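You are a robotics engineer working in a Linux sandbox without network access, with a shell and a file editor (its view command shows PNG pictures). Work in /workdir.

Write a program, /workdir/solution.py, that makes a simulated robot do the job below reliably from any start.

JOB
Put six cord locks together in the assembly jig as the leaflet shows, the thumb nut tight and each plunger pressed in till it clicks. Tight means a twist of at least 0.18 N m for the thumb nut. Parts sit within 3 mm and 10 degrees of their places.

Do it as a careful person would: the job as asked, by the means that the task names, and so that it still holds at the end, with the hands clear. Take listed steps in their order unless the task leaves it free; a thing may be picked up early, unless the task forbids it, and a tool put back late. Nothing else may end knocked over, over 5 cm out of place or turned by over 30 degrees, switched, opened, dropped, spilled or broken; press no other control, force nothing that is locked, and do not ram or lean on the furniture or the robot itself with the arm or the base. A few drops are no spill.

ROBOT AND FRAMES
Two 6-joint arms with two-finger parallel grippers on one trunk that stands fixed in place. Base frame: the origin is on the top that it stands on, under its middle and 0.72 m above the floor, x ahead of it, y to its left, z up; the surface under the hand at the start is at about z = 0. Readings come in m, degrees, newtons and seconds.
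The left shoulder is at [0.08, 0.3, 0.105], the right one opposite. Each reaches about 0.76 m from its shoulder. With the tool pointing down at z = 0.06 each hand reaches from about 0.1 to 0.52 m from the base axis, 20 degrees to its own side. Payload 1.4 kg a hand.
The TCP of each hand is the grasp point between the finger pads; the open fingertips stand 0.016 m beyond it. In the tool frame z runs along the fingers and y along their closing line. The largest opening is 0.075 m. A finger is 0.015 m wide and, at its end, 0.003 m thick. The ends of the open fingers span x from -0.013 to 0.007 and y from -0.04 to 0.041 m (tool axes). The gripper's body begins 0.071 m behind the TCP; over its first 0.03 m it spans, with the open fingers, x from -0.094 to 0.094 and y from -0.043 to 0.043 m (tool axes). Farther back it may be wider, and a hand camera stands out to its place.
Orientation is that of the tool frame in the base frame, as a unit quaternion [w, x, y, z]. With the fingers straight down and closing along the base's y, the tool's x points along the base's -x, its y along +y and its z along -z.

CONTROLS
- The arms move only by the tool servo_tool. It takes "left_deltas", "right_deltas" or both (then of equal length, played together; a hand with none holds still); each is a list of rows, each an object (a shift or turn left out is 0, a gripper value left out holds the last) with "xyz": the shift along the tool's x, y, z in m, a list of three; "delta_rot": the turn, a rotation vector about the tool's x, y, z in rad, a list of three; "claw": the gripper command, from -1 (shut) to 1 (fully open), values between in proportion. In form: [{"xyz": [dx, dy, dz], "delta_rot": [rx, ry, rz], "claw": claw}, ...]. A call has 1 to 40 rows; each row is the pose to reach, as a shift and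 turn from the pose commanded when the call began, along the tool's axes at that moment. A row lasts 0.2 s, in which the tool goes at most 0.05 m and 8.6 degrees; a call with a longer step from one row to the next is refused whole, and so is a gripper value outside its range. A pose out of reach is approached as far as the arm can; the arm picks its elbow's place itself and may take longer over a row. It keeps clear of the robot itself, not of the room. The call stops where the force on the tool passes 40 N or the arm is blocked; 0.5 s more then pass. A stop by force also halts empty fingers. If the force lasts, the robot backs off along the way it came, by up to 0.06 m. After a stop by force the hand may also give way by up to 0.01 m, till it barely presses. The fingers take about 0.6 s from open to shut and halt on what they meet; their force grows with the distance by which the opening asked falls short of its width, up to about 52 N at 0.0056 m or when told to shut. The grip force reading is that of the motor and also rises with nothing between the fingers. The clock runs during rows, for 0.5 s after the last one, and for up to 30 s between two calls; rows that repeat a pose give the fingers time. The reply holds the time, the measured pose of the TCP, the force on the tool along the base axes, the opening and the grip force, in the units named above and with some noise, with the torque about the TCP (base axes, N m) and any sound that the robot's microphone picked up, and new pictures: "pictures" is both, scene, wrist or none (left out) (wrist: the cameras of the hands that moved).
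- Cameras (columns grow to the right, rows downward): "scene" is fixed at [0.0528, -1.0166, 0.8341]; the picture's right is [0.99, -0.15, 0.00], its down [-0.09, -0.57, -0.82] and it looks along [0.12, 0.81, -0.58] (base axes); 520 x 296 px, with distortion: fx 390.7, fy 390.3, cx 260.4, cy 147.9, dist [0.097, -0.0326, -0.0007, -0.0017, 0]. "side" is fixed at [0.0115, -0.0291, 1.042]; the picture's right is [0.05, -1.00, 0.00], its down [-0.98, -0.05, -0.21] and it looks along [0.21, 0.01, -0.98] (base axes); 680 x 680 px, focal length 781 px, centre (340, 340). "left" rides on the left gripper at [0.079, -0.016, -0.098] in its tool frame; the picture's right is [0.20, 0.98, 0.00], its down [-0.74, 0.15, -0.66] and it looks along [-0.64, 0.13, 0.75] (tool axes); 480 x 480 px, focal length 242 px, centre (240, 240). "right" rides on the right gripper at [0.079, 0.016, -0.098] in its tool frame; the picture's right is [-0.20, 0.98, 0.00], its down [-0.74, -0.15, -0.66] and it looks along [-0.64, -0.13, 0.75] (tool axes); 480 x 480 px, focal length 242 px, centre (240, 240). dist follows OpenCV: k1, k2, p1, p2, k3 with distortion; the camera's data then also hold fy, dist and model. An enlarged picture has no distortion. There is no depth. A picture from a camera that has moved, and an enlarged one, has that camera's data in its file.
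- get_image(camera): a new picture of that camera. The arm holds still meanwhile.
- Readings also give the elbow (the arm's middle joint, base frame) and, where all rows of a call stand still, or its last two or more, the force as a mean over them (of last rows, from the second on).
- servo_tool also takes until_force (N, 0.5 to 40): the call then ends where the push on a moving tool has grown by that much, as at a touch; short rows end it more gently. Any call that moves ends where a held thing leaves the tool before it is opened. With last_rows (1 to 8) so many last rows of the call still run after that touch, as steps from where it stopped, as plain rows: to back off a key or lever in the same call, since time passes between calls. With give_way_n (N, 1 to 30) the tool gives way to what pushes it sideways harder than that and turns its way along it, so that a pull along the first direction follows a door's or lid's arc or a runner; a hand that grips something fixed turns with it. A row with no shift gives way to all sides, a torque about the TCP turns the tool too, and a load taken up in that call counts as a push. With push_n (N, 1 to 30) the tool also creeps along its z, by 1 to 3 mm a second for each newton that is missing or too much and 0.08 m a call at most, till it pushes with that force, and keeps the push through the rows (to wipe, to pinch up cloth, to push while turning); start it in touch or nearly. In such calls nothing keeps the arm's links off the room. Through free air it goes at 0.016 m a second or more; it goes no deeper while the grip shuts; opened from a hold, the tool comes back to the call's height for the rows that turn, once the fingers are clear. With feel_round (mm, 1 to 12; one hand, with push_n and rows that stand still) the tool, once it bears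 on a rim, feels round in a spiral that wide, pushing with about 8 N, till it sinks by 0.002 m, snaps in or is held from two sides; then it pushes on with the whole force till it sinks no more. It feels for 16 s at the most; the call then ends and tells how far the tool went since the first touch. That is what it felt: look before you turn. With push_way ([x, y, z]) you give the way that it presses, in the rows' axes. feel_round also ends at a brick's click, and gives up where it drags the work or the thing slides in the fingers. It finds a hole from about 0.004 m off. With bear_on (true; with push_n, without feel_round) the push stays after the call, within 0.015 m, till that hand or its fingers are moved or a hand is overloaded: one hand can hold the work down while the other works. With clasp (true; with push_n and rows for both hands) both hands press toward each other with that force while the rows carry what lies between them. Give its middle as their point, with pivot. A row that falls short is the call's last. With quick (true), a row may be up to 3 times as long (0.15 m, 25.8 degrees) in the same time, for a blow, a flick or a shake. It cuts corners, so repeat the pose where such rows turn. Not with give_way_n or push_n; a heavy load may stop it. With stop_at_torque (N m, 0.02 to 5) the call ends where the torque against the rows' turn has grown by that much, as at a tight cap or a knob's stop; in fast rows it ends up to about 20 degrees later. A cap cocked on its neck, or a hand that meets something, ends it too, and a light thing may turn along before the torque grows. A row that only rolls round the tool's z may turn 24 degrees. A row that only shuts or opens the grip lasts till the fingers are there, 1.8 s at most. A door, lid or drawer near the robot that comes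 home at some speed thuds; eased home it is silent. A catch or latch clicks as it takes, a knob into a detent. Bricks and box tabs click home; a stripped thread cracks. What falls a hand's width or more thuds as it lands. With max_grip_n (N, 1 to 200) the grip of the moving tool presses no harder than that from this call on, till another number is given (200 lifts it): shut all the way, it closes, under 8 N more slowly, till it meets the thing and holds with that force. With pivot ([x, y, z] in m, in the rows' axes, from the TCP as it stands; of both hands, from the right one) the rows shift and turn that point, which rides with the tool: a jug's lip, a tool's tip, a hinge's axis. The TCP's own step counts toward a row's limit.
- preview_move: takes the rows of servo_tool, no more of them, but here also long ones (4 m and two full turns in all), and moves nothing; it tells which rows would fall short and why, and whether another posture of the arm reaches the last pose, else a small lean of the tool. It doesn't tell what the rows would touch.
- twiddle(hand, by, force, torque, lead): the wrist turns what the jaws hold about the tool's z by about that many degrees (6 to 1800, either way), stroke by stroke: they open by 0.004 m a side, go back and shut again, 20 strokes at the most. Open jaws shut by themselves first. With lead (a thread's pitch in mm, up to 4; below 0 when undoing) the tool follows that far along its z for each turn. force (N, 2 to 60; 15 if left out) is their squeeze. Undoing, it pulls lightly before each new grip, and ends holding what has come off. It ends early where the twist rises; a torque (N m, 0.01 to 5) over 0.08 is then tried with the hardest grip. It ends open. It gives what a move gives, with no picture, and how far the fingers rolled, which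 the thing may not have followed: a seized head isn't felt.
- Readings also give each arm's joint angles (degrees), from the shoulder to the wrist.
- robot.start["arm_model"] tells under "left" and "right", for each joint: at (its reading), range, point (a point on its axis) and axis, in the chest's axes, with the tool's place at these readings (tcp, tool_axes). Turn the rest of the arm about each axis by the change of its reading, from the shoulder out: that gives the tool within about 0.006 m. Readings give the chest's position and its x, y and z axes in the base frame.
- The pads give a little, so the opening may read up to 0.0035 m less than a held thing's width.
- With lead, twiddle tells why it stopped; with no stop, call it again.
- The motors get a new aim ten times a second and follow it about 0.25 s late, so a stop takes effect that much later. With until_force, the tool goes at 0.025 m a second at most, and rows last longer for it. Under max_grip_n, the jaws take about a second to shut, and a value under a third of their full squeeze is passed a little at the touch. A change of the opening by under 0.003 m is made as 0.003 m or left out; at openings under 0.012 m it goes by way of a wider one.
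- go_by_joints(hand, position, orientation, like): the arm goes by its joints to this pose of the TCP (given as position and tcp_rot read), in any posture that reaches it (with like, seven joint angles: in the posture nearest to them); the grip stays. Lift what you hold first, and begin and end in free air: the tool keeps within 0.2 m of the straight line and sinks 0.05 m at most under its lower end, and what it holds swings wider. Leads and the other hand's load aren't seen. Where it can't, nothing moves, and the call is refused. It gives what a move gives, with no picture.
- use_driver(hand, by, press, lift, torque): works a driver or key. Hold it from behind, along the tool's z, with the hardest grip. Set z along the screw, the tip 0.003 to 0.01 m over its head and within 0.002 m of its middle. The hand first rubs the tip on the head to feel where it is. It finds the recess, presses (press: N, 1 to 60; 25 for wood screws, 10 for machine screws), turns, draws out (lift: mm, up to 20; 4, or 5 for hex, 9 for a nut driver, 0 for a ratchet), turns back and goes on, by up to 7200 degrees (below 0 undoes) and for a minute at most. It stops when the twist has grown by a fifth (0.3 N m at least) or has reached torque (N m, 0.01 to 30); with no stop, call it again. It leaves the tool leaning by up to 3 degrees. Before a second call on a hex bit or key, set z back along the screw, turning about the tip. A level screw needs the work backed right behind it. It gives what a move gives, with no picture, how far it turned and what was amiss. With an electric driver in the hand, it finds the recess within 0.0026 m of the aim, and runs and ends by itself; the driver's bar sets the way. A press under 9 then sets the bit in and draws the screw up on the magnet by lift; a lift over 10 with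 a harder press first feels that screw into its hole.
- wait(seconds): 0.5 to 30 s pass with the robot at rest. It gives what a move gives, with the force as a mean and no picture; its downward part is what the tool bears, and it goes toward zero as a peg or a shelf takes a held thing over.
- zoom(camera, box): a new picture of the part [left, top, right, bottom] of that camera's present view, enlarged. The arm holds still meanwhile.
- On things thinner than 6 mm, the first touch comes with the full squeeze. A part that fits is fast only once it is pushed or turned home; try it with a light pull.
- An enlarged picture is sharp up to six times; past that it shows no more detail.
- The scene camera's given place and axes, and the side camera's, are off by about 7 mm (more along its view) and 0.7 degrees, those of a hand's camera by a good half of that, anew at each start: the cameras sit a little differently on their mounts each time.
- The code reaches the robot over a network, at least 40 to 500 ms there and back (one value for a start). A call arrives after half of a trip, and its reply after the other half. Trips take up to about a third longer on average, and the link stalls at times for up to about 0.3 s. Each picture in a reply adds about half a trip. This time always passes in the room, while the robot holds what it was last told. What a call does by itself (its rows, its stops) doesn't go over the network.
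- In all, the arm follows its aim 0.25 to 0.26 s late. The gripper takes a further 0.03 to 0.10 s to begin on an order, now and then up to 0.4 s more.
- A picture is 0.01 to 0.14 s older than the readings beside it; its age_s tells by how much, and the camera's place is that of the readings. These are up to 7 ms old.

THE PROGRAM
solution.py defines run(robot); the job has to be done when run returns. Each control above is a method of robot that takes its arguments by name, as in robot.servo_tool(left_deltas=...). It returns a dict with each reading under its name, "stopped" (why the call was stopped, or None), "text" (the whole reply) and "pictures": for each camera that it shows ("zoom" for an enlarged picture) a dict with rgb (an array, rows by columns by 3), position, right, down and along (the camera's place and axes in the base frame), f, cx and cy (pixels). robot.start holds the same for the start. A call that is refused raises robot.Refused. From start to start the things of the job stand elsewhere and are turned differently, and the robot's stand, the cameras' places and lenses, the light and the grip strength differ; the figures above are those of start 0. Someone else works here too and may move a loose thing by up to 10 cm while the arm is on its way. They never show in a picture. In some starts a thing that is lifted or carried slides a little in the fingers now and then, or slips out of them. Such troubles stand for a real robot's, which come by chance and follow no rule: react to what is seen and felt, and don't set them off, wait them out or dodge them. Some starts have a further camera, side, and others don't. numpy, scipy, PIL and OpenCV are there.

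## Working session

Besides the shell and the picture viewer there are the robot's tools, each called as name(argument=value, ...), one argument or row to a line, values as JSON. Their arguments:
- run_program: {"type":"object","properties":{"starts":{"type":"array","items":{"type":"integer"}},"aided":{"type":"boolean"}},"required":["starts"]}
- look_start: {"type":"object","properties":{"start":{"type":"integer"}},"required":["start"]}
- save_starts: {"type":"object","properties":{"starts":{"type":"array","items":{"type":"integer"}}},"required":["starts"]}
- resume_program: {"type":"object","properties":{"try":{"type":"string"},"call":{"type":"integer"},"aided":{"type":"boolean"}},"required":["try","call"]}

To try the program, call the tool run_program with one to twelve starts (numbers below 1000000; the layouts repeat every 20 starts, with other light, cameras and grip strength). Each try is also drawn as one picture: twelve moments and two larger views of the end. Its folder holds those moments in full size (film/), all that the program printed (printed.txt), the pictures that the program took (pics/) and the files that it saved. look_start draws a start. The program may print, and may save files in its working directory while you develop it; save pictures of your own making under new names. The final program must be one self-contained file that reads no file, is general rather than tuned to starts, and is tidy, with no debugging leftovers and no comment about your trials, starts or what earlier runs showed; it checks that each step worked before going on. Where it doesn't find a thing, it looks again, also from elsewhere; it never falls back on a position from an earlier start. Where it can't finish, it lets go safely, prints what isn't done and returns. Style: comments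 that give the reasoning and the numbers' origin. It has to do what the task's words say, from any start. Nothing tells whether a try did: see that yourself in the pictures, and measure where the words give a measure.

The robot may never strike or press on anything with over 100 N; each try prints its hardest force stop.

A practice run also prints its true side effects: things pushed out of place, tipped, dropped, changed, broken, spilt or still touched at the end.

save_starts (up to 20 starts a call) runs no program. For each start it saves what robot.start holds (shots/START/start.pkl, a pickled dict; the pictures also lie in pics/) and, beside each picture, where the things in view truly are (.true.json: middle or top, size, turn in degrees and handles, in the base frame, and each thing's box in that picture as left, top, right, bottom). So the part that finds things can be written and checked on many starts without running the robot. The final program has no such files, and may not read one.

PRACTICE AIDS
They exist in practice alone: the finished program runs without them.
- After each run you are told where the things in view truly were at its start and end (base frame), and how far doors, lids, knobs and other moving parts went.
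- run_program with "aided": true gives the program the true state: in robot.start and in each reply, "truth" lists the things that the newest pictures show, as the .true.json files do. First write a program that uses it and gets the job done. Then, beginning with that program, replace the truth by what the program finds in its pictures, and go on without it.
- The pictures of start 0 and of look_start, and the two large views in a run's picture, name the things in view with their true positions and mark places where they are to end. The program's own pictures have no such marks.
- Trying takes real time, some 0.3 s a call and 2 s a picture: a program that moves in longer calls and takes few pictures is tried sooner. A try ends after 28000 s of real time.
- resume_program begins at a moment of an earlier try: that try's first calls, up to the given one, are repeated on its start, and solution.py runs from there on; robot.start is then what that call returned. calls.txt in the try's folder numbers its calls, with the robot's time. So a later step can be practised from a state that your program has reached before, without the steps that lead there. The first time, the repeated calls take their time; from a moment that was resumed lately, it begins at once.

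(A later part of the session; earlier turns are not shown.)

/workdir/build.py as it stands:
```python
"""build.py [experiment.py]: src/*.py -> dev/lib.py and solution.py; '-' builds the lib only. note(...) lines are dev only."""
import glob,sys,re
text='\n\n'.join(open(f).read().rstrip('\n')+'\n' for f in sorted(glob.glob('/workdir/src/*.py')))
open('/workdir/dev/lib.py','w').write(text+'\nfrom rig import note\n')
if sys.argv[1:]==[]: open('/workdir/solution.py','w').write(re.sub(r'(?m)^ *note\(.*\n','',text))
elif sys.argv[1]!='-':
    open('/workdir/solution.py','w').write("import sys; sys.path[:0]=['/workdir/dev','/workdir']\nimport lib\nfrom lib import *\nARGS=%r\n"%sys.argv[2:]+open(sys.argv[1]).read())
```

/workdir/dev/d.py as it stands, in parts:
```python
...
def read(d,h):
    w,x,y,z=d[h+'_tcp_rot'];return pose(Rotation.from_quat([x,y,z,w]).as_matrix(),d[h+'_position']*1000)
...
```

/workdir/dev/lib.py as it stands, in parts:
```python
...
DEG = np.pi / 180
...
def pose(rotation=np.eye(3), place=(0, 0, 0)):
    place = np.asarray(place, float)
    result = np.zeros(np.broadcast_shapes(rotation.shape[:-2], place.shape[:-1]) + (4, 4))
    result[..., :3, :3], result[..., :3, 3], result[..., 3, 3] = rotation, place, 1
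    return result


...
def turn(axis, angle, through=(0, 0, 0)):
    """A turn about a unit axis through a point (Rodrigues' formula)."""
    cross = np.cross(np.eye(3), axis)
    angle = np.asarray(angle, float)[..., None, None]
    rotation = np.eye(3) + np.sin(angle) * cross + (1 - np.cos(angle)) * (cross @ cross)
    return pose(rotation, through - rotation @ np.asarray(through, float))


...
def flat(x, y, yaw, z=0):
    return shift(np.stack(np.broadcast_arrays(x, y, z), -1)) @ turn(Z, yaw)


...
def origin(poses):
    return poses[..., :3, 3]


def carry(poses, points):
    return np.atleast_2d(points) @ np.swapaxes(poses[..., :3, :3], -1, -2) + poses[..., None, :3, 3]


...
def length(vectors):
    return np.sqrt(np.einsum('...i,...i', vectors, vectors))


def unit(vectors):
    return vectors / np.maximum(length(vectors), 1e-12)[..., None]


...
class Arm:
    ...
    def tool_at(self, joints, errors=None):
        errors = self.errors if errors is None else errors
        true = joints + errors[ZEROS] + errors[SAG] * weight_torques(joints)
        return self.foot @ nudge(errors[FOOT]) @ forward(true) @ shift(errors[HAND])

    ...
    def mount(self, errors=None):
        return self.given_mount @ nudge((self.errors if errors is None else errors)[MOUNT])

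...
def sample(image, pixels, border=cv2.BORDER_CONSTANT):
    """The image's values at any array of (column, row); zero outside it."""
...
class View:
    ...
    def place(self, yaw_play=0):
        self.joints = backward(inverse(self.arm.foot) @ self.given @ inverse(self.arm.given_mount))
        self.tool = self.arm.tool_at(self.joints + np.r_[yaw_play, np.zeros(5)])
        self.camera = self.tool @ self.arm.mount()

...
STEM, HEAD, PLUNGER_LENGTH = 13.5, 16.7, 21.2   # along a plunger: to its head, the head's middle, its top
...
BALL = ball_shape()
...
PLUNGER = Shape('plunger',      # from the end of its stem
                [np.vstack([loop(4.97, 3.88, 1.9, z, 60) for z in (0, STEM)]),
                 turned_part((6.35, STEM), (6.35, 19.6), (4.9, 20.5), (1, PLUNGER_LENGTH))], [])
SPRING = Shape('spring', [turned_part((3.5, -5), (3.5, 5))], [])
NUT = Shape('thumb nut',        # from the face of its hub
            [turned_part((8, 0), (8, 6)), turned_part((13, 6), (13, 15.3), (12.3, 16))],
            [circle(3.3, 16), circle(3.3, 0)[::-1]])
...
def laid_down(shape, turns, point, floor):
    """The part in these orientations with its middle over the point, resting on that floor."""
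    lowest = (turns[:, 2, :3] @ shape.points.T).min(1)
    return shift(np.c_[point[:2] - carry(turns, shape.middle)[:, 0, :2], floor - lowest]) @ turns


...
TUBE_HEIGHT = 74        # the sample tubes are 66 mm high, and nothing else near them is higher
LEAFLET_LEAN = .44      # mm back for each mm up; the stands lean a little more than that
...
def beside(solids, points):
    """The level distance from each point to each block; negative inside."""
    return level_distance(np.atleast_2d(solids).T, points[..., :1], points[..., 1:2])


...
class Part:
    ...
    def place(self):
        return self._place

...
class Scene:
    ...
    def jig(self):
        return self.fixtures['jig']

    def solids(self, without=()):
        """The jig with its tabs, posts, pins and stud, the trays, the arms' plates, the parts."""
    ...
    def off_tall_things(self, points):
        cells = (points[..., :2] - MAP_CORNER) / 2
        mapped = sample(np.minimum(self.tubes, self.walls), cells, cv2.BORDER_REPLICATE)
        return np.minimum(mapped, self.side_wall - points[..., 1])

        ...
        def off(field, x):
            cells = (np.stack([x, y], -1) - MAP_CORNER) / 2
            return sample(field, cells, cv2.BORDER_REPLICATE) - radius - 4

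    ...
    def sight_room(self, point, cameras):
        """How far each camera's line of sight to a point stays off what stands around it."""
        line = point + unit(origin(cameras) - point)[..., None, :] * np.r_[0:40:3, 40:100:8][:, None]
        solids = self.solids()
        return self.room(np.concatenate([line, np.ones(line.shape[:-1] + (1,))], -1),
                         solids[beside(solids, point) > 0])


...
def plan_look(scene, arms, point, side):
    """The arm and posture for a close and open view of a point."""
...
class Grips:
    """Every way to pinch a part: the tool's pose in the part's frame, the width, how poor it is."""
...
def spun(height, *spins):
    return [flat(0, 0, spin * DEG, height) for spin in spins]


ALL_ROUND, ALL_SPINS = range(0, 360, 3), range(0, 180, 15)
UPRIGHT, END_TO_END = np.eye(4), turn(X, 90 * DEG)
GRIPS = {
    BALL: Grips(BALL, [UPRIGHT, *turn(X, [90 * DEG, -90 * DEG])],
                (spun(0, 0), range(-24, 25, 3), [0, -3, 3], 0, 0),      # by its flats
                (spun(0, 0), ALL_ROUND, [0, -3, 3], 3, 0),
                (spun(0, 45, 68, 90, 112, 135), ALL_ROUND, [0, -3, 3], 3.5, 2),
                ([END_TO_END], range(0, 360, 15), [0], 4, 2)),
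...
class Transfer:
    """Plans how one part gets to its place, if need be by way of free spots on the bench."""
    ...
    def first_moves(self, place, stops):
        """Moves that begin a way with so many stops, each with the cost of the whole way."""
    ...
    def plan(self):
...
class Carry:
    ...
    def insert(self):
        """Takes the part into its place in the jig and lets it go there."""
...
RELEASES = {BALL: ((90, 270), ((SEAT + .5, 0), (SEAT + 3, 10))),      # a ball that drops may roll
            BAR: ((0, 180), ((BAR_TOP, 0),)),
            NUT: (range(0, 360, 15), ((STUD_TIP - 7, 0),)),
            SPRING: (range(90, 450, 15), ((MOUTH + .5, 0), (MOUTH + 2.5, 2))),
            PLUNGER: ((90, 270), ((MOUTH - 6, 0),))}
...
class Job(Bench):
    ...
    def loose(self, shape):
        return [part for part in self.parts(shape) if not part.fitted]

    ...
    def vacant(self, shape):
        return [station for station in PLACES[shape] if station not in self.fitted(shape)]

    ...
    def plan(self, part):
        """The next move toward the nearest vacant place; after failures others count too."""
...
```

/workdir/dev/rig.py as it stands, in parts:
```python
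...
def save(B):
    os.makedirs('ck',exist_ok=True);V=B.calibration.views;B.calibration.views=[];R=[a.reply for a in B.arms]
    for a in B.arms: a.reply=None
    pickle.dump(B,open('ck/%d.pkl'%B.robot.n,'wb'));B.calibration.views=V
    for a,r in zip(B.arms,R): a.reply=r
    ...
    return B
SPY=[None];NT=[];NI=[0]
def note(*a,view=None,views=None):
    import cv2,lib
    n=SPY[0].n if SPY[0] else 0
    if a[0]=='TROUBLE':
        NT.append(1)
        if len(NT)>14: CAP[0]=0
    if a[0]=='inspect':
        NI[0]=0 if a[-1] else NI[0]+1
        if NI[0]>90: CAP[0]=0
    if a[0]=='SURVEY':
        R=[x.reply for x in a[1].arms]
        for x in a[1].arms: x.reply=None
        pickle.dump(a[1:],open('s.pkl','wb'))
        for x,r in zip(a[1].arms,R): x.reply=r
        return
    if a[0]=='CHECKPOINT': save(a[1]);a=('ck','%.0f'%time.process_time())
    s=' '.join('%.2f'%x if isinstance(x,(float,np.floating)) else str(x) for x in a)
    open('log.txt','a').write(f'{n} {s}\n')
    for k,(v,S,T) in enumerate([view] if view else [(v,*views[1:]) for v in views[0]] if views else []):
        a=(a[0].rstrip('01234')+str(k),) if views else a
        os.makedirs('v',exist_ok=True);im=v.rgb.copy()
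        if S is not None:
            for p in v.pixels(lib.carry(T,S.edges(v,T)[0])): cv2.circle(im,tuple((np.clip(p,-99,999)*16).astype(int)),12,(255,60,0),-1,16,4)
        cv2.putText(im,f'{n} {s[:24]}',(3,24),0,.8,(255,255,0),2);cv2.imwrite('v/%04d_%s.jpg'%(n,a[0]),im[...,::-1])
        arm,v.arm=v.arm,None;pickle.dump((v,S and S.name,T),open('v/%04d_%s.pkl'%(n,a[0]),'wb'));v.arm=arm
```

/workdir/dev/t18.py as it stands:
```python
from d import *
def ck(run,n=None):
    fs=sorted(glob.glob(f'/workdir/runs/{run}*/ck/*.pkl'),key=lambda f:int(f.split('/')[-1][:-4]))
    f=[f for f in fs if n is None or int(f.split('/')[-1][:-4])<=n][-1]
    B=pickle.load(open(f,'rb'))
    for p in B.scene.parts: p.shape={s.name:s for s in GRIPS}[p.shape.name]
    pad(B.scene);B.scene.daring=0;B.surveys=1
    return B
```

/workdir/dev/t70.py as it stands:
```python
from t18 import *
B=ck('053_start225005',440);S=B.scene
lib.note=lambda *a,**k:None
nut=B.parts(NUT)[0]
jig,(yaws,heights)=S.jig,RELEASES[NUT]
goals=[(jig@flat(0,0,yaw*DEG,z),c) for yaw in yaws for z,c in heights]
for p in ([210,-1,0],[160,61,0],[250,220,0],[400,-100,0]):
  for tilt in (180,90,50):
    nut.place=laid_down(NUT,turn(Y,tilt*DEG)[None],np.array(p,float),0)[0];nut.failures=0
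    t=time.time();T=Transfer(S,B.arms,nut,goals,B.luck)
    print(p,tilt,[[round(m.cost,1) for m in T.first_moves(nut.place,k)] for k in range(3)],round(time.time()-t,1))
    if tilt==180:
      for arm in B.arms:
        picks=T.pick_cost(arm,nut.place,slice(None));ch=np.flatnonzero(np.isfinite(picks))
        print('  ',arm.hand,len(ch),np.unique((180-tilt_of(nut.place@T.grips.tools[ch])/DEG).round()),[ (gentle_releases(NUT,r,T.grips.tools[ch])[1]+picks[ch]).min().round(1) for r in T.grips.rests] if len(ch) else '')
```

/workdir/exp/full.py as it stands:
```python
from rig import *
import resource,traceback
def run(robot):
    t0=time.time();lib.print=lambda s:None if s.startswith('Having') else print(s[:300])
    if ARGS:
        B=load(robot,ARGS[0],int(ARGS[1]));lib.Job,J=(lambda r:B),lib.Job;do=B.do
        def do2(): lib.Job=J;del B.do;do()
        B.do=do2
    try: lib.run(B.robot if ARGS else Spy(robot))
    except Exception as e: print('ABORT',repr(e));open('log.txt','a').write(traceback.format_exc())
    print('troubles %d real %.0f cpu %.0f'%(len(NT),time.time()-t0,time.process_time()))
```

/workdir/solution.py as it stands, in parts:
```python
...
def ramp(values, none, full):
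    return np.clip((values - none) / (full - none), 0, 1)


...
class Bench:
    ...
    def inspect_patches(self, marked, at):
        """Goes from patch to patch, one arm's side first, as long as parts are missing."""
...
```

View /workdir/v/a.png

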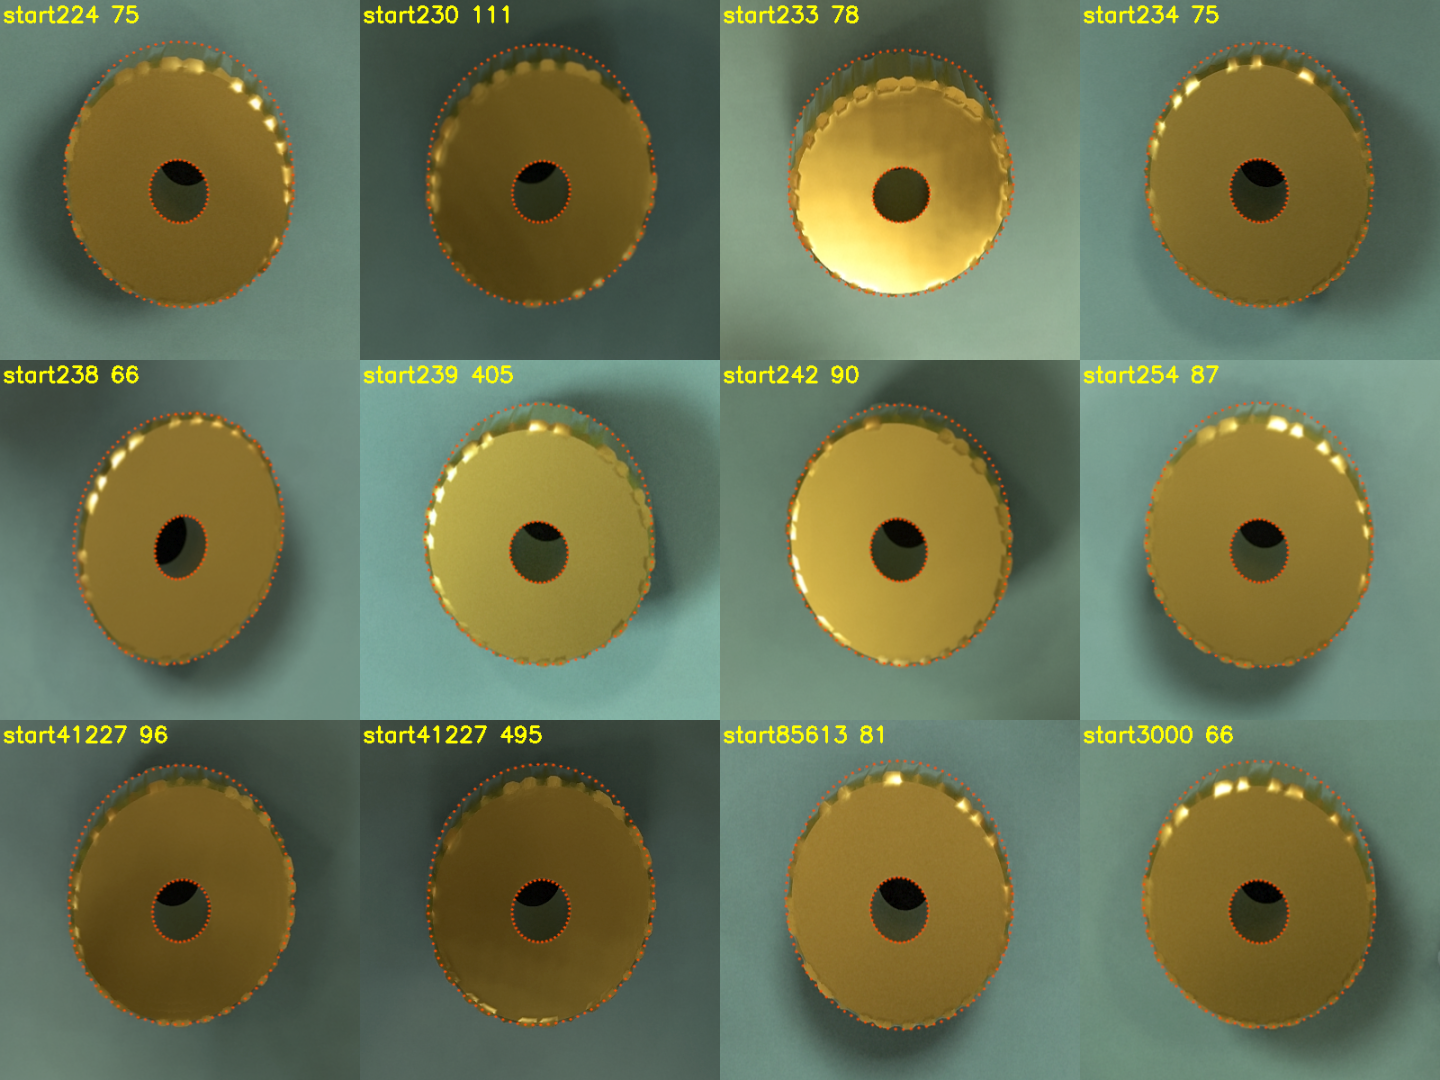

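```bash
cd /workdir && W=170 ./lg 053_start114004 622 690 'lag' | head -40; python3 - <<'E'
import sys;sys.path.insert(0,'dev');from ed import sub,cut
sub('j_',"""    NUT: Grips(NUT, [UPRIGHT, *turn(Y, [90 * DEG, -90 * DEG])],
               (spun(11, *ALL_SPINS), range(-24, 25, 6), [0], 4, 0),
               (spun(11, 0, 90), ALL_ROUND, [0], 4, 1)),""",
"""    NUT: Grips(NUT, [UPRIGHT, *turn(Y, 90 * DEG) @ turn(Z, np.arange(0, 360, 60) * DEG)],
               (spun(11, *ALL_SPINS), range(-24, 25, 6), [0], 4, 0),
               (spun(11, 0, 60, 120), ALL_ROUND, [0, -3.5, 3.5], 2, 1)),""")
E
python3 build.py - && cd dev && python3 t70.py
```

```text
622 inspect [191. -5. 0.] 0.00 ('thumb nut', ([191.85, -4.73, 12.99]), (89.0), np.float64(0.45))
622 TROUBLE a part has slipped out of the right hand
622 move thumb nut [191.85 -4.73 12.99] 36.67 right False [-1. -0. 0.]
627 track 0.96 0.68 [1.11 -0.68 0.15]
629 track 0.95 0.72 [1.29 -0.43 0.16]
631 track 0.95 0.69 [-0.01 -0.07 0. ]
642 track 0.91 0.71 [-0.75 0.22 -0.11]
642 down [0.48 -0.3 -0.3 ]
646 hold 24.20 0.86 [0.48 -0.23 -0.06] [-0.01 0.04 -0. ]
657 inspect [209.77 -11.31 12.89] 0.00 ('thumb nut', ([209.42, -10.44, 12.99]), (89.0), np.float64(0.65))
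657 move thumb nut [209.42 -10.44 12.99] 28.66 right False [-1. -0. 0.]
663 track 0.88 0.51 [-1.24 1.72 0.04]
666 track 0.87 0.54 [-0.13 -0.29 -0. ]
671 track 0.80 0.72 [1.12 -0.41 -0.02]
671 down [-0.63 0.51 -0.41]
678 hold 24.50 0.62 [0.37 -0.25 -0.06] [0.01 -0.06 -0. ]
687 inspect [160.8 70.11 9.91] 0.00 ('thumb nut', ([161.81, 63.93, 8. ]), (0.0), np.float64(0.56))
687 move thumb nut [161.81 63.93 8. ] 2.84 left True [-0. -0. 1.]
690 track 0.97 0.70 [-0.11 0.85 0.04]
[210, -1, 0] 180 [[], [], [np.float64(45.5), np.float64(46.7), np.float64(47.4), np.float64(37.8)]] 1.2
   left 116 [ 0.  3.  6.  9. 12. 15. 18. 21. 24. 27. 30. 33. 36.] [np.float64(11773.5), np.float64(596.2), np.float64(25.0), np.float64(159.5), np.float64(12.5), np.float64(27.8), np.float64(283.6)]
   right 99 [ 0.  3.  6.  9. 12. 15. 18. 21. 24. 27. 30. 33. 36. 39. 42. 45.] [np.float64(11465.7), np.float64(953.3), np.float64(950.3), np.float64(208.9), np.float64(16.8), np.float64(15.0), np.float64(361.3)]
[210, -1, 0] 90 [[], [], [np.float64(30.4), np.float64(38.6), np.float64(35.5), np.float64(36.8)]] 1.3
[210, -1, 0] 50 [[], [np.float64(12.6), np.float64(12.8), np.float64(12.7), np.float64(13.1)], [np.float64(27.4), np.float64(24.2), np.float64(20.6), np.float64(27.7)]] 1.6
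[160, 61, 0] 180 [[], [], [np.float64(38.5), np.float64(38.6), np.float64(39.0), np.float64(39.1)]] 1.0
   left 171 [ 0.  3.  6.  9. 12. 15. 18. 21. 24. 27. 30. 33. 36. 39. 42. 45.] [np.float64(11464.0), np.float64(349.5), np.float64(13.3), np.float64(26.0), np.float64(246.1), np.float64(192.5), np.float64(42.1)]
   right 156 [ 0.  3.  6.  9. 12. 15. 18. 21. 24. 27. 30. 33. 36. 39. 42. 45.] [np.float64(11464.2), np.float64(241.4), np.float64(556.4), np.float64(243.9), np.float64(134.3), np.float64(29.3), np.float64(13.5)]
[160, 61, 0] 90 [[], [], [np.float64(38.8), np.float64(45.6), np.float64(46.8), np.float64(49.1)]] 1.1
[160, 61, 0] 50 [[], [np.float64(12.0), np.float64(12.2), np.float64(12.5), np.float64(12.3)], [np.float64(29.4), np.float64(20.1), np.float64(31.4), np.float64(29.4)]] 1.4
[250, 220, 0] 180 [[], [], [np.float64(46.8), np.float64(37.1), np.float64(45.6), np.float64(44.7)]] 1.0
   left 194 [ 0.  3.  6.  9. 12. 15. 18. 21. 24. 27. 30. 33. 36. 39. 42. 45.] [np.float64(11465.0), np.float64(13.1), np.float64(12.3), np.float64(12.9), np.float64(23.7), np.float64(15.8), np.float64(206.5)]
   right 13 [24. 27. 30. 33. 36. 39. 42. 45.] [np.float64(11464.2), np.float64(519.2), np.float64(3204.2), np.float64(2816.6), np.float64(360.0), np.float64(13.5), np.float64(30.0)]
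[250, 220, 0] 90 [[], [np.float64(26.0), np.float64(26.0), np.float64(30.9), np.float64(26.3)], [np.float64(37.6), np.float64(36.3), np.float64(39.6), np.float64(34.6)]] 0.9
[250, 220, 0] 50 [[], [np.float64(11.9), np.float64(12.2), np.float64(12.2), np.float64(12.4)], [np.float64(25.2), np.float64(19.9), np.float64(25.1), np.float64(23.4)]] 1.2
[400, -100, 0] 180 [[], [], []] 0.3
   left 0 [] 
   right 0 [] 
[400, -100, 0] 90 [[], [], [np.float64(42.6), np.float64(47.8), np.float64(40.1), np.float64(44.7)]] 1.0
[400, -100, 0] 50 [[], [np.float64(13.9), np.float64(14.4), np.float64(14.2), np.float64(14.3)], [np.float64(25.0), np.float64(28.4), np.float64(25.3), np.float64(21.9)]] 1.4
```

```bash
cd /workdir/dev && cat > t72.py <<'E'
from t18 import *
lib.note=lambda *a,**k:None
rng=np.random.default_rng(int(sys.argv[1]))
runs=sorted(glob.glob('/workdir/runs/05[23]*'))
def stage(run,shape):
    for l in open(run+'/log.txt'):
        if f' move {shape.name}' in l: return ck(run.split('/')[-1],int(l.split()[0]))
cases=[(NUT,180,0),(NUT,90,0),(NUT,50,0),(PLUNGER,180,0),(PLUNGER,79,90),(PLUNGER,84,0),(SPRING,90,0),(BALL,180,0),(BALL,None,0)]
if len(sys.argv)>3: cases=[cases[int(k)] for k in sys.argv[3]]
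t0=time.time()
for shape,tilt,spin in cases:
  res=[]
  for k in range(int(sys.argv[2])):
    run=runs[rng.integers(len(runs))];B=stage(run,shape)
    if B is None: continue
    S=B.scene;part=B.loose(shape)[0];jig,(yaws,heights)=S.jig,RELEASES[shape]
    for a in B.arms: a.refused=[]
    while True:
        p=np.r_[rng.uniform(60,500),rng.uniform(-300,420),0]
        R=flat(0,0,rng.uniform(0,6.3)*(not(shape is NUT and tilt==180)))@turn(Y,tilt*DEG)@turn(Z,spin*DEG) if tilt else pose(Rotation.random(random_state=int(rng.integers(1e6))).as_matrix())
        pl=laid_down(shape,R[None],p,0)[0];P=carry(pl,shape.points)
        if beside(S.solids([part]),P).min()>0 and S.off_tall_things(P).min()>0 and length(p)>75: break
    part.place=pl;part.failures=0;seq='';B.luck=np.random.default_rng(k)
    for n in range(8):
        goals=[(jig@flat(0,y,yaw*DEG,z),c) for y in B.vacant(shape)[:1] for yaw in yaws for z,c in heights]
        T=Transfer(S,B.arms,part,goals,B.luck)
        try: m=T.plan()
        except Trouble: seq+='X';break
        if m.last: break
        rough=T.grips is not GRIPS[shape];seq+='r' if rough else 's'
        rel=m.release
        r=min(T.grips.rests,key=lambda r:length(r[2,:3]-rel[2,:3]));up=rel[:3,:3]@r[2,:3]
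        R=pose((turn(unit(np.cross(up,Z)+1e-9),np.arccos(min(up[2],1)))@rel)[:3,:3])
        if shape is NUT and abs(R[2,2])>.99: R=turn(Y,np.arccos(np.round(R[2,2])))
        elif shape in (NUT,SPRING): R=flat(0,0,np.arctan2(R[1,2],R[0,2]))@turn(Y,np.arccos(R[2,2].clip(-1,1)))
        part.place=laid_down(shape,R[None],carry(rel,shape.middle)[0],0)[0];part.failures+=.25
    res.append(seq if len(seq)<4 and 'X' not in seq else f'{seq}@{run[-10:]}{p[:2].round()}')
  print(shape.name,tilt,spin,res,round(time.time()-t0),flush=True)
E
(timeout 560 python3 t72.py 1 8 > /tmp/a.txt 2>&1 &) ; timeout 560 python3 t72.py 2 8; sleep 5; cat /tmp/a.txt
```

```text
thumb nut 180 0 ['ss', 'ss', 'ss', 'ss', 'ss', 'ss', 'ss', 'ss'] 12
thumb nut 90 0 ['ss', 's', 's', 'ss', 's', 'ss', 'ss', 'ss'] 23
thumb nut 50 0 ['s', 'ss', 's', 's', '', 's', 's', 's'] 28
plunger 180 0 ['rrrrrrrr@_start3014[257. 279.]', 'rrrrrrrr@_start4012[301. 271.]', 'rrrrrrrr@tart558016[326. 397.]', 'rrrrrrrr@tart992014[448. 103.]', 'rrrrrrrr@_start4003[ 150. -114.]', 'rrrrrrrr@tart103420[112. 397.]', 'rrrrrrrr@tart558016[168. 161.]'] 100
plunger 79 90 ['ss', 's', 's', 's', 'ss', 'ss', 's', 'ss'] 108
plunger 84 0 ['s', 'rs', 's', 'ss', 's', 'ss', 'ss'] 115
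spring 90 0 ['ss', 's', 'ss', 'X@_start4000[ 126. -268.]', 's', 's', 'ss'] 144
ball 180 0 ['ss', 'sss', 'ss', 'sss', 'ss', 'rss', 'ss', 'ss'] 186
ball None 0 ['ss', 's', 's', 'X@_start4000[113. 286.]', 'rrrrrrrr@_start4015[465.  47.]', 'ss', '', ''] 221
thumb nut 180 0 ['ss', 'ss', 'ss', 'ss', 'ss', 'ss', 'ss', 'ss'] 13
thumb nut 90 0 ['ss', 's', 'rs', 'rs', 's', 'rs', 'rss', 'ss'] 27
thumb nut 50 0 ['s', 's', 's', '', 's', '', 's', ''] 31
plunger 180 0 ['rrrrrrrr@tart447009[ 167. -115.]', 'rrrrrrrr@tart992014[173. 249.]', 'rrrrrrrr@tart447009[226.   3.]', 'rrrrrrrr@_start4002[ 222. -221.]', 'rrrrrrrr@_start4012[488. 258.]', 'rrrrrrrr@_start4007[394. 130.]', 'rrrrrrrr@tart992014[ 280. -244.]', 'rrrrrrrr@tart325622[ 154. -204.]'] 123
plunger 79 90 ['ss', 'rs', 'ss', 's', 's', 's', 's', 's'] 128
plunger 84 0 ['ss', 's', 'ss', 'ss', 's', 'ss', 'ss', 'ss'] 139
spring 90 0 ['ss', 's', 's', 's', 'ss', 's', 'ss', 'X@tart214521[103. 233.]'] 171
ball 180 0 ['ss', 'ss', 'rss', 'ss', 'rss', 'ss', 'ss', 'ss'] 209
```

```bash
cd /workdir && cat /tmp/a.txt | tail -1; grep -h "inspect.*plunger" runs/*/log.txt | sed 's/.*(\(np.float64(\)\?\([0-9.]*\))\+, np.*/\2/' | sort | uniq -c | sort -k2 -n | head -20; python3 - <<'E'
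import sys;sys.path.insert(0,'dev');from ed import sub,cut
sub('j_',"""                   (spun(HEAD, 30, 60, 120, 150), [0], [0], 3, 2),
""","""                   (spun(HEAD, 30, 60, 120, 150), [0], [0], 3, 2),
                   (spun(3, 0, 90), range(132, 229, 6), [0], 3, 8),        # if it stands on its head
""")
E
python3 build.py - && cd dev && (timeout 560 python3 t72.py 3 30 8 > /tmp/a.txt 2>&1 &) ; cd /workdir/dev; timeout 560 python3 t72.py 2 10 345; timeout 400 python3 t72.py 4 20 8; cat /tmp/a.txt
```

```text
ball 180 0 ['ss', 'ss', 'rss', 'ss', 'rss', 'ss', 'ss', 'ss'] 209
    540 0.0
      1 45 inspect [ 266. -217.    0.] 0.00 ('plunger', array([ 261.84, -214.9 ,    6.05]), np.float64(83.0))
      1 64 inspect [ 291. -198.    0.] 0.00 ('plunger', array([ 293.  , -194.81,    6.05]), np.float64(84.0))
      1 65 inspect [ 268. -217.    0.] 0.00 ('plunger', array([ 264.92, -213.61,    6.05]), np.float64(83.0))
      1 65 inspect [ 268. -217.    0.] 0.00 ('plunger', array([ 265.02, -214.3 ,    6.05]), np.float64(83.0))
      1 69 inspect [205. -23.   0.] 0.00 ('plunger', array([209.69, -22.6 ,   6.05]), np.float64(84.0))
      1 69 inspect [205. -23.   0.] 0.00 ('plunger', array([209.83, -22.22,   6.05]), np.float64(84.0))
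      1 72 inspect [ 132. -159.    0.] 0.00 ('plunger', array([ 129.37, -160.97,    6.05]), np.float64(84.0))
      1 72 inspect [ 132. -160.    0.] 0.00 ('plunger', array([ 129.35, -161.32,    6.05]), np.float64(84.0))
      1 74 inspect [224. -87.   0.] 0.00 ('plunger', array([219.51, -83.08,   6.05]), np.float64(83.0))
      1 75 inspect [ 130. -159.    0.] 0.00 ('plunger', array([ 125.61, -164.94,    6.05]), np.float64(84.0))
      1 75 inspect [ 431. -205.    0.] 0.00 ('plunger', array([ 431.12, -209.45,    6.05]), np.float64(84.0))
      1 77 inspect [ 130. -139.    0.] 0.00 ('plunger', array([ 135.17, -137.95,    6.05]), np.float64(84.0))
      1 77 inspect [ 162. -236.    0.] 0.00 ('plunger', array([ 164.77, -236.57,    6.05]), np.float64(84.0))
      1 78 inspect [ 189. -135.    0.] 0.00 ('plunger', array([ 193.98, -139.38,    6.05]), np.float64(84.0))
     39 78.0
     89 79.0
      1 81 inspect [ 163. -234.    0.] 0.00 ('plunger', array([ 168.55, -233.35,    6.05]), np.float64(84.0))
    283 83.0
    546 84.0
plunger 180 0 ['ss', 'ss', 'ss', 'ss', 'ss', 'ss', 'ss', 'rss', 'ss', 'ss'] 16
plunger 79 90 ['s', 'X@tart214521[ 104. -272.]', 's', 'ss', 's', 's', 's', 'ss', 'X@_start4001[ 109. -259.]', 's'] 24
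plunger 84 0 ['s', 's', 'ss', 'ss', 's', 's', 's', 's', 'ss'] 32
ball None 0 ['ss', 's', 's', '', 's', 's', 's', 'ss', '', 'ss', 'ss', 'rrrss@tart325622[ 219. -177.]', 'rrrrrrrr@tart992014[484. 337.]', 's', 's', 's', 'ss', 's', '', 'ss'] 60
ball None 0 ['ss', 's', 's', 'ss', '', '', 'r', 'rrrrrrrr@_start4011[138. 151.]'] 240
```

```bash
cd /workdir/dev && pkill -f t72.py; cat > t73.py <<'E'
from t18 import *
lib.note=lambda *a,**k:None
B=ck('052_start4011',260);S=B.scene;part=B.loose(BALL)[0];jig,(yaws,heights)=S.jig,RELEASES[BALL]
goals=[(jig@flat(0,y,yaw*DEG,z),c) for y in B.vacant(BALL)[:1] for yaw in yaws for z,c in heights]
T=Transfer(S,B.arms,part,goals,B.luck);rng=np.random.default_rng(int(sys.argv[1]))
for tilt in ((40,80,120,160),(60,100,140,170))[int(sys.argv[1])]:
  row=[]
  for spin in range(0,91,15):
    R=flat(0,0,rng.uniform(0,6.3))@turn(Y,tilt*DEG)@turn(Z,spin*DEG)
    part.place=laid_down(BALL,R[None],T.spots[rng.integers(6)],0)[0];s='-'
    for k in range(3):
        if m:=T.first_moves(part.place,k): s='%d:%.0f'%(k,min(x.cost for x in m));break
    row.append(s)
  print(tilt,row,flush=True)
E
(python3 t73.py 0 > /tmp/a.txt &); python3 t73.py 1; sleep 20; cat /tmp/a.txt; grep -h ' rolled' ../runs/0[45]*/log.txt | cut -c1-60
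```

```text
60 ['1:22', '0:22', '1:17', '0:37', '1:18', '0:48', '1:18']
100 ['1:38', '2:43', '2:39', '2:35', '2:42', '2:30', '2:30']
140 ['-', '2:62', '2:57', '2:38', '2:30', '2:30', '2:30']
170 ['2:47', '2:44', '2:35', '2:47', '2:47', '2:61', '2:35']
40 ['1:13', '0:7', '0:8', '0:7', '0:6', '0:5', '1:15']
80 ['1:24', '1:17', '1:17', '1:18', '1:30', '1:17', '2:36']
120 ['-', '-', '2:62', '2:58', '2:35', '2:35', '2:38']
160 ['2:44', '2:44', '-', '2:37', '2:33', '2:31', '2:34']
110 rolled [186.9  136.45  10.05] 83.80 None
222 rolled [141.08   0.49   9.96] 83.95 None
273 rolled [ 120.38 -139.75    9.81] 88.24 None
99 rolled [236.76  94.33   3.97] 5.48 None
133 rolled [374.42   9.15  11.  ] 67.79 None
154 rolled [504.16 151.92  10.44] 4.13 None
170 rolled [394.35 335.87  12.31] 1.91 None
95 rolled [492.93  61.05   9.73] 2.78 None
209 rolled [ 329.7  -112.54   11.52] 2.78 None
345 rolled [329.74 -92.91  11.05] 98.12 None
371 rolled [330.8  -93.66  11.71] 98.20 None
436 rolled [ 208.7  -171.15   12.66] 36.18 None
467 rolled [ 208.27 -159.74   11.36] 35.41 None
495 rolled [ 195.06 -160.93   11.85] 42.11 None
105 rolled [287.02 102.51  11.6 ] 3.44 None
124 rolled [308.83  51.53  11.62] 92.49 None
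89 rolled [450.35 -39.02  10.41] 2.89 None
97 rolled [433.33  14.51   9.8 ] 83.05 None
268 rolled [208.91 -10.75  10.09] 90.19 None
100 rolled [460.99 242.49  10.66] 1.76 None
118 rolled [447.23 284.7   10.88] 2.78 None
87 rolled [ 324.69 -112.16   11.67] 5.69 None
95 rolled [494.53 111.1   10.47] 2.74 None
203 rolled [270.93 154.08  20.84] 17.80 None
407 rolled [275.63   5.42  21.05] 20.64 None
431 rolled [276.19   5.72  20.96] 20.64 None
457 rolled [276.46   5.88  20.91] 22.74 None
99 rolled [498.47 121.53  10.56] 1.91 None
114 rolled [390.59 103.68  10.79] 3.25 None
129 rolled [304.97  76.46  11.28] 4.12 None
118 rolled [487.27 198.68   9.78] 1.76 None
115 rolled [312.84  76.42  11.7 ] 92.27 None
99 rolled [319.22  71.71  10.47] 84.41 None
107 rolled [187.39 136.45  10.31] 91.72 None
261 rolled [139.77   0.79  10.12] 83.95 None
103 rolled [240.2  165.02   9.78] 2.97 None
107 rolled [315.22  72.7   10.96] 5.48 None
126 rolled [374.85   8.95  10.52] 67.79 None
145 rolled [504.75 152.47   9.67] 4.13 None
94 rolled [433.36  14.38  10.11] 83.05 None
259 rolled [208.99 -10.    10.74] 90.19 None
87 rolled [321.91 -30.87  10.95] 3.29 None
90 rolled [ 324.14 -111.21   12.16] 5.69 None
114 rolled [383.95  33.77  10.36] 2.78 None
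148 rolled [490.04 200.54   8.89] 1.76 None
165 rolled [492.41  74.41  10.17] 1.37 None
395 rolled [517.54 289.71   9.68] 1.76 None
213 rolled [268.07  89.89  20.82] 39.95 None
252 rolled [189.82 190.73  13.11] 42.24 None
112 rolled [309.55  51.35  11.16] 92.49 None
106 rolled [437.87  93.89  10.53] 0.73 None
126 rolled [187.29 136.58  10.46] 91.72 None
259 rolled [141.13   0.88  -2.54] 159.73 None
315 rolled [92.41 42.55 10.38] 87.64 None
362 rolled [259.04 169.3    9.6 ] 90.33 None
99 rolled [240.68 165.91  10.66] 1.79 None
98 rolled [234.01  94.6   11.47] 5.48 None
127 rolled [374.97  10.24  11.39] 64.49 None
147 rolled [504.21 152.35  10.38] 4.13 None
95 rolled [433.14  13.04   9.24] 83.05 None
117 rolled [388.77 168.58  11.16] 0.89 None
134 rolled [303.71 108.69  11.12] 4.03 None
376 rolled [319.02 129.99  10.65] 91.39 None
120 rolled [493.49  60.36   9.72] 2.78 None
153 rolled [267.22  12.99  19.66] 34.18 None
248 rolled [268.28 -18.76  21.98] 18.97 None
97 rolled [320.41  72.02   9.12] 84.41 None
117 rolled [487.49 199.01   9.49] 1.76 None
132 rolled [491.73  75.57   9.93] 1.85 None
118 rolled [187.47 136.03  10.89] 91.72 None
238 rolled [258.43 170.37  10.54] 91.77 None
82 rolled [390.9  -28.62  10.  ] 4.05 None
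114 rolled [374.59  10.07  11.23] 64.49 None
134 rolled [504.01 152.24   9.69] 4.13 None
85 rolled [ 422.17 -132.94    9.8 ] 3.25 None
115 rolled [308.77  51.07  11.67] 92.49 None
105 rolled [264.01 121.51  11.21] 3.25 None
126 rolled [466.39 238.96   9.48] 5.69 None
114 rolled [187.33 136.62  10.82] 91.72 None
367 rolled [260.04 170.11  10.23] 91.77 None
103 rolled [388.6  168.29  11.13] 0.89 None
231 rolled [498.98  -1.9    9.32] 88.12 None
257 rolled [499.38  -3.71   9.71] 82.92 None
295 rolled [300.03 319.63  10.33] 90.33 None
103 rolled [240.98 166.33  10.69] 1.79 None
87 rolled [ 324.39 -111.48   11.77] 5.69 None
89 rolled [450.7  -39.37  10.15] 2.89 None
118 rolled [313.32  76.42  10.55] 92.27 None
97 rolled [319.82  72.39  10.01] 84.41 None
126 rolled [491.94  73.71  11.13] 1.37 None
344 rolled [494.43  71.16  10.92] 1.37 None
```

```bash
cd /workdir && python3 - <<'E'
import sys;sys.path.insert(0,'dev');from ed import sub,cut
sub('j_',"BALL: Grips(BALL, [UPRIGHT, *turn(X, [90 * DEG, -90 * DEG])],","BALL: Grips(BALL, [UPRIGHT, *turn(X, [90 * DEG, -90 * DEG]), *turn(Y, [66 * DEG, -66 * DEG])],")
sub('i_',"""            return sample(field, cells, cv2.BORDER_REPLICATE) - radius - 4

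        tubes = np.maximum(off(self.tubes, x), low - TUBE_HEIGHT)
        stands = off(self.walls, x - LEAFLET_LEAN * z) + np.minimum(self.daring, np.maximum(.6 * radius, self.daring / 3))
""","""            return sample(field, cells, cv2.BORDER_REPLICATE) - radius - 4 + self.daring / 3

        tubes = np.maximum(off(self.tubes, x), low - TUBE_HEIGHT)
        stands = off(self.walls, x - LEAFLET_LEAN * z) + min(self.daring, 12) * radius / 30
""")
sub('i_',"# how much of the margin to the stands is given up for the present move","# how much of the margin to tall things is given up for the present move")
E
python3 build.py - && cd dev && (python3 t73.py 0 > /tmp/a.txt &); cd /workdir/dev; cat > t74.py <<'E'
from t18 import *
lib.note=lambda *a,**k:None
B=ck('053_start214521',1275);S=B.scene;part=B.loose(PLUNGER)[0];jig,(yaws,heights)=S.jig,RELEASES[PLUNGER]
goals=[(jig@flat(0,y,yaw*DEG,z),c) for y in B.vacant(PLUNGER)[:1] for yaw in yaws for z,c in heights]
print(part.middle,S.off_tall_things(part.middle),S.off_tall_things(carry(part.place,PLUNGER.points)).min())
for k in range(3):
  T=Transfer(S,B.arms,part,goals,B.luck)
  try: m=T.plan();print(S.daring,m.cost,m.width,(part.place@m.grip)[:3,1:].T.ravel())
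  except Trouble as e: print(e)
for side in (None,unit(Z+.5*Y)):
  a,j=plan_look(S,B.arms,part.middle,side);c=a.tool_at(j)@a.mount();print(unit(origin(c)-part.middle),S.sight_room(part.middle,c))
E
python3 t74.py; python3 t73.py 1; cat /tmp/a.txt
```

```text
[ 307.58 -210.47    5.83] 1.0 -4.597265720367432
12 30.780598817344508 22.0 [  -1.      0.      0.07   -0.07   -0.26   -0.96  308.51 -202.85   18.77]
12 31.07829372360649 22.0 [  -1.      0.     -0.04    0.04   -0.26   -0.97  307.07 -202.85   18.79]
12 30.384200135534876 22.0 [  -1.      0.     -0.06    0.06   -0.26   -0.96  306.83 -202.85   18.78]
[-0.21  0.03  0.98] -0.6140804290771484
[-0.03  0.57  0.82] -0.06517910957336426
60 ['1:22', '0:22', '1:17', '0:37', '1:18', '0:48', '1:18']
100 ['1:38', '2:22', '2:39', '2:35', '2:42', '2:30', '2:30']
140 ['2:22', '2:43', '2:26', '2:38', '2:30', '2:30', '2:30']
170 ['2:47', '2:44', '2:35', '2:47', '2:47', '2:61', '2:35']
40 ['1:13', '0:7', '0:8', '0:7', '0:6', '0:5', '1:15']
80 ['1:24', '1:17', '1:17', '1:18', '1:30', '1:17', '2:36']
120 ['2:25', '2:28', '2:29', '2:44', '2:35', '2:35', '2:38']
160 ['2:44', '2:44', '-', '2:37', '2:33', '2:31', '2:34']
```

```bash
cd /workdir && python3 - <<'E'
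import sys;sys.path.insert(0,'dev');from ed import sub,cut
sub('i_',"""            return sample(field, cells, cv2.BORDER_REPLICATE) - radius - 4 + self.daring / 3

        tubes = np.maximum(off(self.tubes, x), low - TUBE_HEIGHT)
        stands = off(self.walls, x - LEAFLET_LEAN * z) + min(self.daring, 12) * radius / 30
""","""            return sample(field, cells, cv2.BORDER_REPLICATE) - radius - 4

        tubes = np.maximum(off(self.tubes, x) + self.daring / 3, low - TUBE_HEIGHT)
        stands = off(self.walls, x - LEAFLET_LEAN * z) + np.clip(.6 * radius, self.daring / 3, self.daring)
""")
sub('j_',"""    return cost + 8 * ramp(scene.sight_room(point, cameras), 6, -2)
""","""    off_caps = scene.off_tall_things(point + unit(rays) * TUBE_HEIGHT)      # a tube's cap overhangs its foot
    return cost + 8 * ramp(scene.sight_room(point, cameras), 6, -2) + 6 * ramp(off_caps, 18, 3)
""")
sub('k_',"""        self.inspect_patches((unlike > .07) & (aside > 3) & likely, near)""","""        self.inspect_patches((unlike > .07) & (aside > (-4 if everywhere else 3)) & likely, near)""")
E
python3 build.py - && cd dev && python3 t74.py; ls ../runs/053_start225005/ck ../runs/053_start214521/ck | tr '\n' ' '; cd ..; python3 build.py exp/full.py 053_start225005 405; tail -3 solution.py | cut -c1-300
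```

```text
[ 307.58 -210.47    5.83] 1.0 -4.597265720367432
12 30.780598817344508 22.0 [  -1.      0.      0.07   -0.07   -0.26   -0.96  308.51 -202.85   18.77]
12 31.07829372360649 22.0 [  -1.      0.     -0.04    0.04   -0.26   -0.97  307.07 -202.85   18.79]
12 30.384200135534876 22.0 [  -1.      0.     -0.06    0.06   -0.26   -0.96  306.83 -202.85   18.78]
[0.05 0.3  0.95] 0.0
[-0.03  0.57  0.82] -0.06517910957336426
../runs/053_start214521/ck: 1005.pkl 1032.pkl 1047.pkl 1091.pkl 1123.pkl 1150.pkl 1165.pkl 1189.pkl 1225.pkl 1259.pkl 1275.pkl 238.pkl 263.pkl 282.pkl 317.pkl 343.pkl 377.pkl 402.pkl 429.pkl 474.pkl 506.pkl 593.pkl 623.pkl 644.pkl 677.pkl 709.pkl 735.pkl 768.pkl 788.pkl 813.pkl 840.pkl 856.pkl 891.pkl 920.pkl 935.pkl  ../runs/053_start225005/ck: 102.pkl 151.pkl 174.pkl 202.pkl 227.pkl 268.pkl 322.pkl 373.pkl     try: lib.run(B.robot if ARGS else Spy(robot))
    except Exception as e: print('ABORT',repr(e));open('log.txt','a').write(traceback.format_exc())
    print('troubles %d real %.0f cpu %.0f'%(len(NT),time.time()-t0,time.process_time()))
```

```bash
cd /workdir && python3 - <<'E'
s=open('dev/rig.py').read()
s=s.replace("        if len(NT)>14: CAP[0]=0\n","        if len(NT)>14: CAP[0]=0\n        if LB: save(LB[0])\n")
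s=s.replace("if a[0]=='CHECKPOINT': save(a[1]);","if a[0]=='CHECKPOINT': save(a[1]);LB[:]=[a[1]];CAP[0]*=n<STOP[0];")
s=s.replace("SPY=[None];","SPY=[None];LB=[];STOP=[1e9];")
open('dev/rig.py','w').write(s)
s=open('exp/full.py').read()
s=s.replace("        B.do=do2\n","        B.do=do2\n        if len(ARGS)>2: B.robot.n=int(ARGS[2]);STOP[0]=int(ARGS[3])\n")
open('exp/full.py','w').write(s)
E
python3 build.py exp/full.py 053_start225005 373 430 620
```

```text
(no output)
```

resume_program(
  try="053_start225005",
  call=430,
)

```text
start 225005: the program ran to its end; ended at 1043 s after 229 calls; force stops 0; side effects: none; picture: runs/054_start225005/film.png
truly, at the start (base frame, m): keeper bar middle [0.431, 0.219, 0.006], turned -90.0 degrees; cord lock ball middle [0.199, 0.1, 0.01], turned 65.0 degrees; small spring middle [0.308, 0.186, 0.005], turned -15.0 degrees; cord lock ball middle [0.495, 0.066, 0.01], turned 85.0 degrees; small spring middle [0.193, -0.009, 0.005], turned 92.0 degrees; cord lock ball middle [0.197, 0.188, 0.01], turned -75.0 degrees; small spring middle [0.167, -0.125, 0.005], turned -74.0 degrees; cord lock ball middle [0.493, 0.161, 0.01], turned 41.0 degrees; cord lock ball middle [0.2, 0.282, 0.01], turned 54.0 degrees; small spring middle [0.233, 0.049, 0.005], turned 177.0 degrees; cord lock ball middle [0.323, -0.029, 0.01], turned -115.0 degrees; small spring middle [0.493, -0.083, 0.005], turned 76.0 degrees; thumb nut middle [0.195, 0.047, 0.008], turned 79.0 degrees; loose plunger middle [0.284, 0.26, 0.006], turned -178.0 degrees; loose plunger middle [0.218, -0.22, 0.006], turned 140.0 degrees; loose plunger middle [0.459, -0.127, 0.006], turned 100.0 degrees
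truly, at the end (base frame, m): keeper bar middle [0.27, 0.023, 0.024], turned 90.0 degrees; cord lock ball middle [0.27, 0.096, 0.019], turned 90.0 degrees; small spring middle [0.308, 0.186, 0.005], turned -15.0 degrees; cord lock ball middle [0.27, -0.051, 0.019], turned -90.0 degrees; small spring middle [0.193, -0.009, 0.005], turned 93.0 degrees; cord lock ball middle [0.27, 0.064, 0.019], turned -90.0 degrees; small spring middle [0.167, -0.125, 0.005], turned -74.0 degrees; cord lock ball middle [0.27, -0.083, 0.019], turned -90.0 degrees; small spring middle [0.121, 0.126, 0.005], turned 61.0 degrees; cord lock ball middle [0.27, 0.128, 0.019], turned -90.0 degrees; small spring middle [0.233, 0.049, 0.005], turned 177.0 degrees; cord lock ball middle [0.27, -0.018, 0.019], turned -89.0 degrees; small spring middle [0.493, -0.083, 0.005], turned 76.0 degrees; thumb nut middle [0.27, 0.023, 0.038], turned -65.0 degrees; loose plunger middle [0.284, 0.26, 0.006], turned -178.0 degrees; loose plunger middle [0.218, -0.22, 0.006], turned 140.0 degrees
DIVERGED left [26.9 46.1  5.7]
DIVERGED right [ 0.2 -1.  -2. ]
ABORT SystemError('time cap')
troubles 1 real 409 cpu 10
```

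```bash
cd /workdir && W=170 ./lg 054_start225005 0 700 'lag\|stroke\|tight\|line' | head -60;  python3 build.py exp/full.py 053_start214521 1275
```

```text
430 move thumb nut [194.72 44.19 8. ] 2.64 left True [0. 0. 1.]
434 track 0.00 0.00 [7.56 -1.46 -0.37]
478 inspect [211. -1. 0.] 0.00 ('thumb nut', ([209.22, -1.99, 8. ]), (179.0), np.float64(0.6))
478 TROUBLE the thumb nut isn't where it was
478 move thumb nut [209.22 -1.99 8. ] 37.61 left False [0. 0. -1.]
484 track 0.99 0.64 [-0.34 -1.73 0.03]
487 track 1.00 0.65 [-0.04 -0.13 0. ]
496 track 0.98 0.60 [0.32 0.16 -0.01]
496 down [-0.76 -0.24 -0.31]
503 hold 24.30 0.47 [0.22 0.28 -0.03] [-0.01 -0.02 -0. ]
511 inspect [319.65 339.86 14.66] 0.00 ('thumb nut', ([318.03, 342.23, 12.99]), (90.0), np.float64(0.58))
511 move thumb nut [318.03 342.23 12.99] 23.52 left False [-1. 0. -0.]
514 track 0.94 0.58 [-0.7 1.96 -0. ]
516 track 0.94 0.58 [0.42 0.35 0.01]
518 track 0.94 0.57 [-0.23 0.12 -0. ]
521 track 0.93 0.70 [0.11 0.17 0. ]
521 down [-0.13 0.07 -0.17]
526 hold 24.60 0.85 [-0.49 -0. 0.04] [0.04 0.09 -0. ]
534 inspect [399.37 370.06 9.48] 0.00 ('thumb nut', ([396.45, 369.59, 8. ]), (0.0), np.float64(0.6))
534 move thumb nut [396.45 369.59 8. ] 3.55 left True [-0. 0. 1.]
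537 track 0.98 0.79 [-0.91 2.33 -0.1 ]
539 track 0.97 0.75 [-0.11 -0.29 -0. ]
546 track 0.98 0.79 [0.01 0.04 0. ]
546 down [1.02 -0.11 -0.04]
550 hold 24.60 0.79 [-1.44 0.12 -0.11] [0.01 0.01 -0. ]
555 hold 24.40 0.79 [0.39 -0.07 0.03] [0.01 0. 0. ]
555 at [0.2 0.15 -0.45] 2.10
560 measure 0.77 [0.06 -0.31 2.14] [-0. 0. 0.]
654 measure 0.60 [0.08 -0.17 -0.48] [0. -0. -0.]
659 measure 0.67 [0.03 -0.49 -3.01] [0. -0. -0.]
659 move spring [233.2 45.03 5. ] 9.50 left True [0. 0. 1.]
Traceback (most recent call last):
```

resume_program(
  try="053_start214521",
  call=1275,
)

```text
start 214521: the program ran to its end; ended at 2320 s after 151 calls; force stops 0; side effects: none; picture: runs/055_start214521/film.png
truly, at the start (base frame, m): keeper bar middle [0.389, 0.211, 0.006], turned -93.0 degrees; cord lock ball middle [0.259, 0.164, 0.01], turned 113.0 degrees; small spring middle [0.34, 0.144, 0.005], turned 58.0 degrees; cord lock ball middle [0.229, 0.436, 0.01], turned -37.0 degrees; cord lock ball middle [0.419, -0.084, 0.01], turned 97.0 degrees; cord lock ball middle [0.201, 0.306, 0.01], turned -63.0 degrees; small spring middle [0.105, -0.171, 0.005], turned -156.0 degrees; cord lock ball middle [0.414, 0.012, 0.01], turned -132.0 degrees; small spring middle [0.447, 0.176, 0.005], turned 165.0 degrees; cord lock ball middle [0.409, -0.031, 0.01], turned -67.0 degrees; thumb nut middle [0.232, -0.116, 0.008], turned -80.0 degrees; loose plunger middle [0.317, -0.202, 0.006], turned 110.0 degrees; loose plunger middle [0.44, -0.144, 0.006], turned 19.0 degrees; loose plunger middle [0.129, 0.041, 0.006], turned -63.0 degrees; loose plunger middle [0.306, 0.084, 0.006], turned -178.0 degrees; loose plunger middle [0.449, -0.211, 0.006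], turned -87.0 degrees
truly, at the end (base frame, m): keeper bar middle [0.22, 0.072, 0.024], turned 90.0 degrees; cord lock ball middle [0.22, 0.177, 0.019], turned 90.0 degrees; small spring middle [0.22, 0.146, 0.016], turned -74.0 degrees; cord lock ball middle [0.22, 0.113, 0.019], turned -89.0 degrees; cord lock ball middle [0.22, 0.031, 0.019], turned 89.0 degrees; cord lock ball middle [0.22, 0.145, 0.019], turned -89.0 degrees; small spring middle [0.22, 0.0, 0.016], turned -110.0 degrees; cord lock ball middle [0.22, -0.001, 0.019], turned -90.0 degrees; small spring middle [0.221, 0.178, 0.016], turned -164.0 degrees; cord lock ball middle [0.22, -0.033, 0.019], turned 90.0 degrees; thumb nut middle [0.22, 0.072, 0.038], turned -1.0 degrees; loose plunger middle [0.22, 0.031, 0.032], turned -91.0 degrees; loose plunger middle [0.22, -0.033, 0.032], turned 90.0 degrees; loose plunger middle [0.22, 0.145, 0.032], turned -88.0 degrees; loose plunger middle [0.22, 0.177, 0.032], turned 90.0 degrees; loose plunger middle [0.22, -0.001, 0.032], turned -91.0 degrees
All six cord locks are put together.
troubles 0 real 180 cpu 14
```

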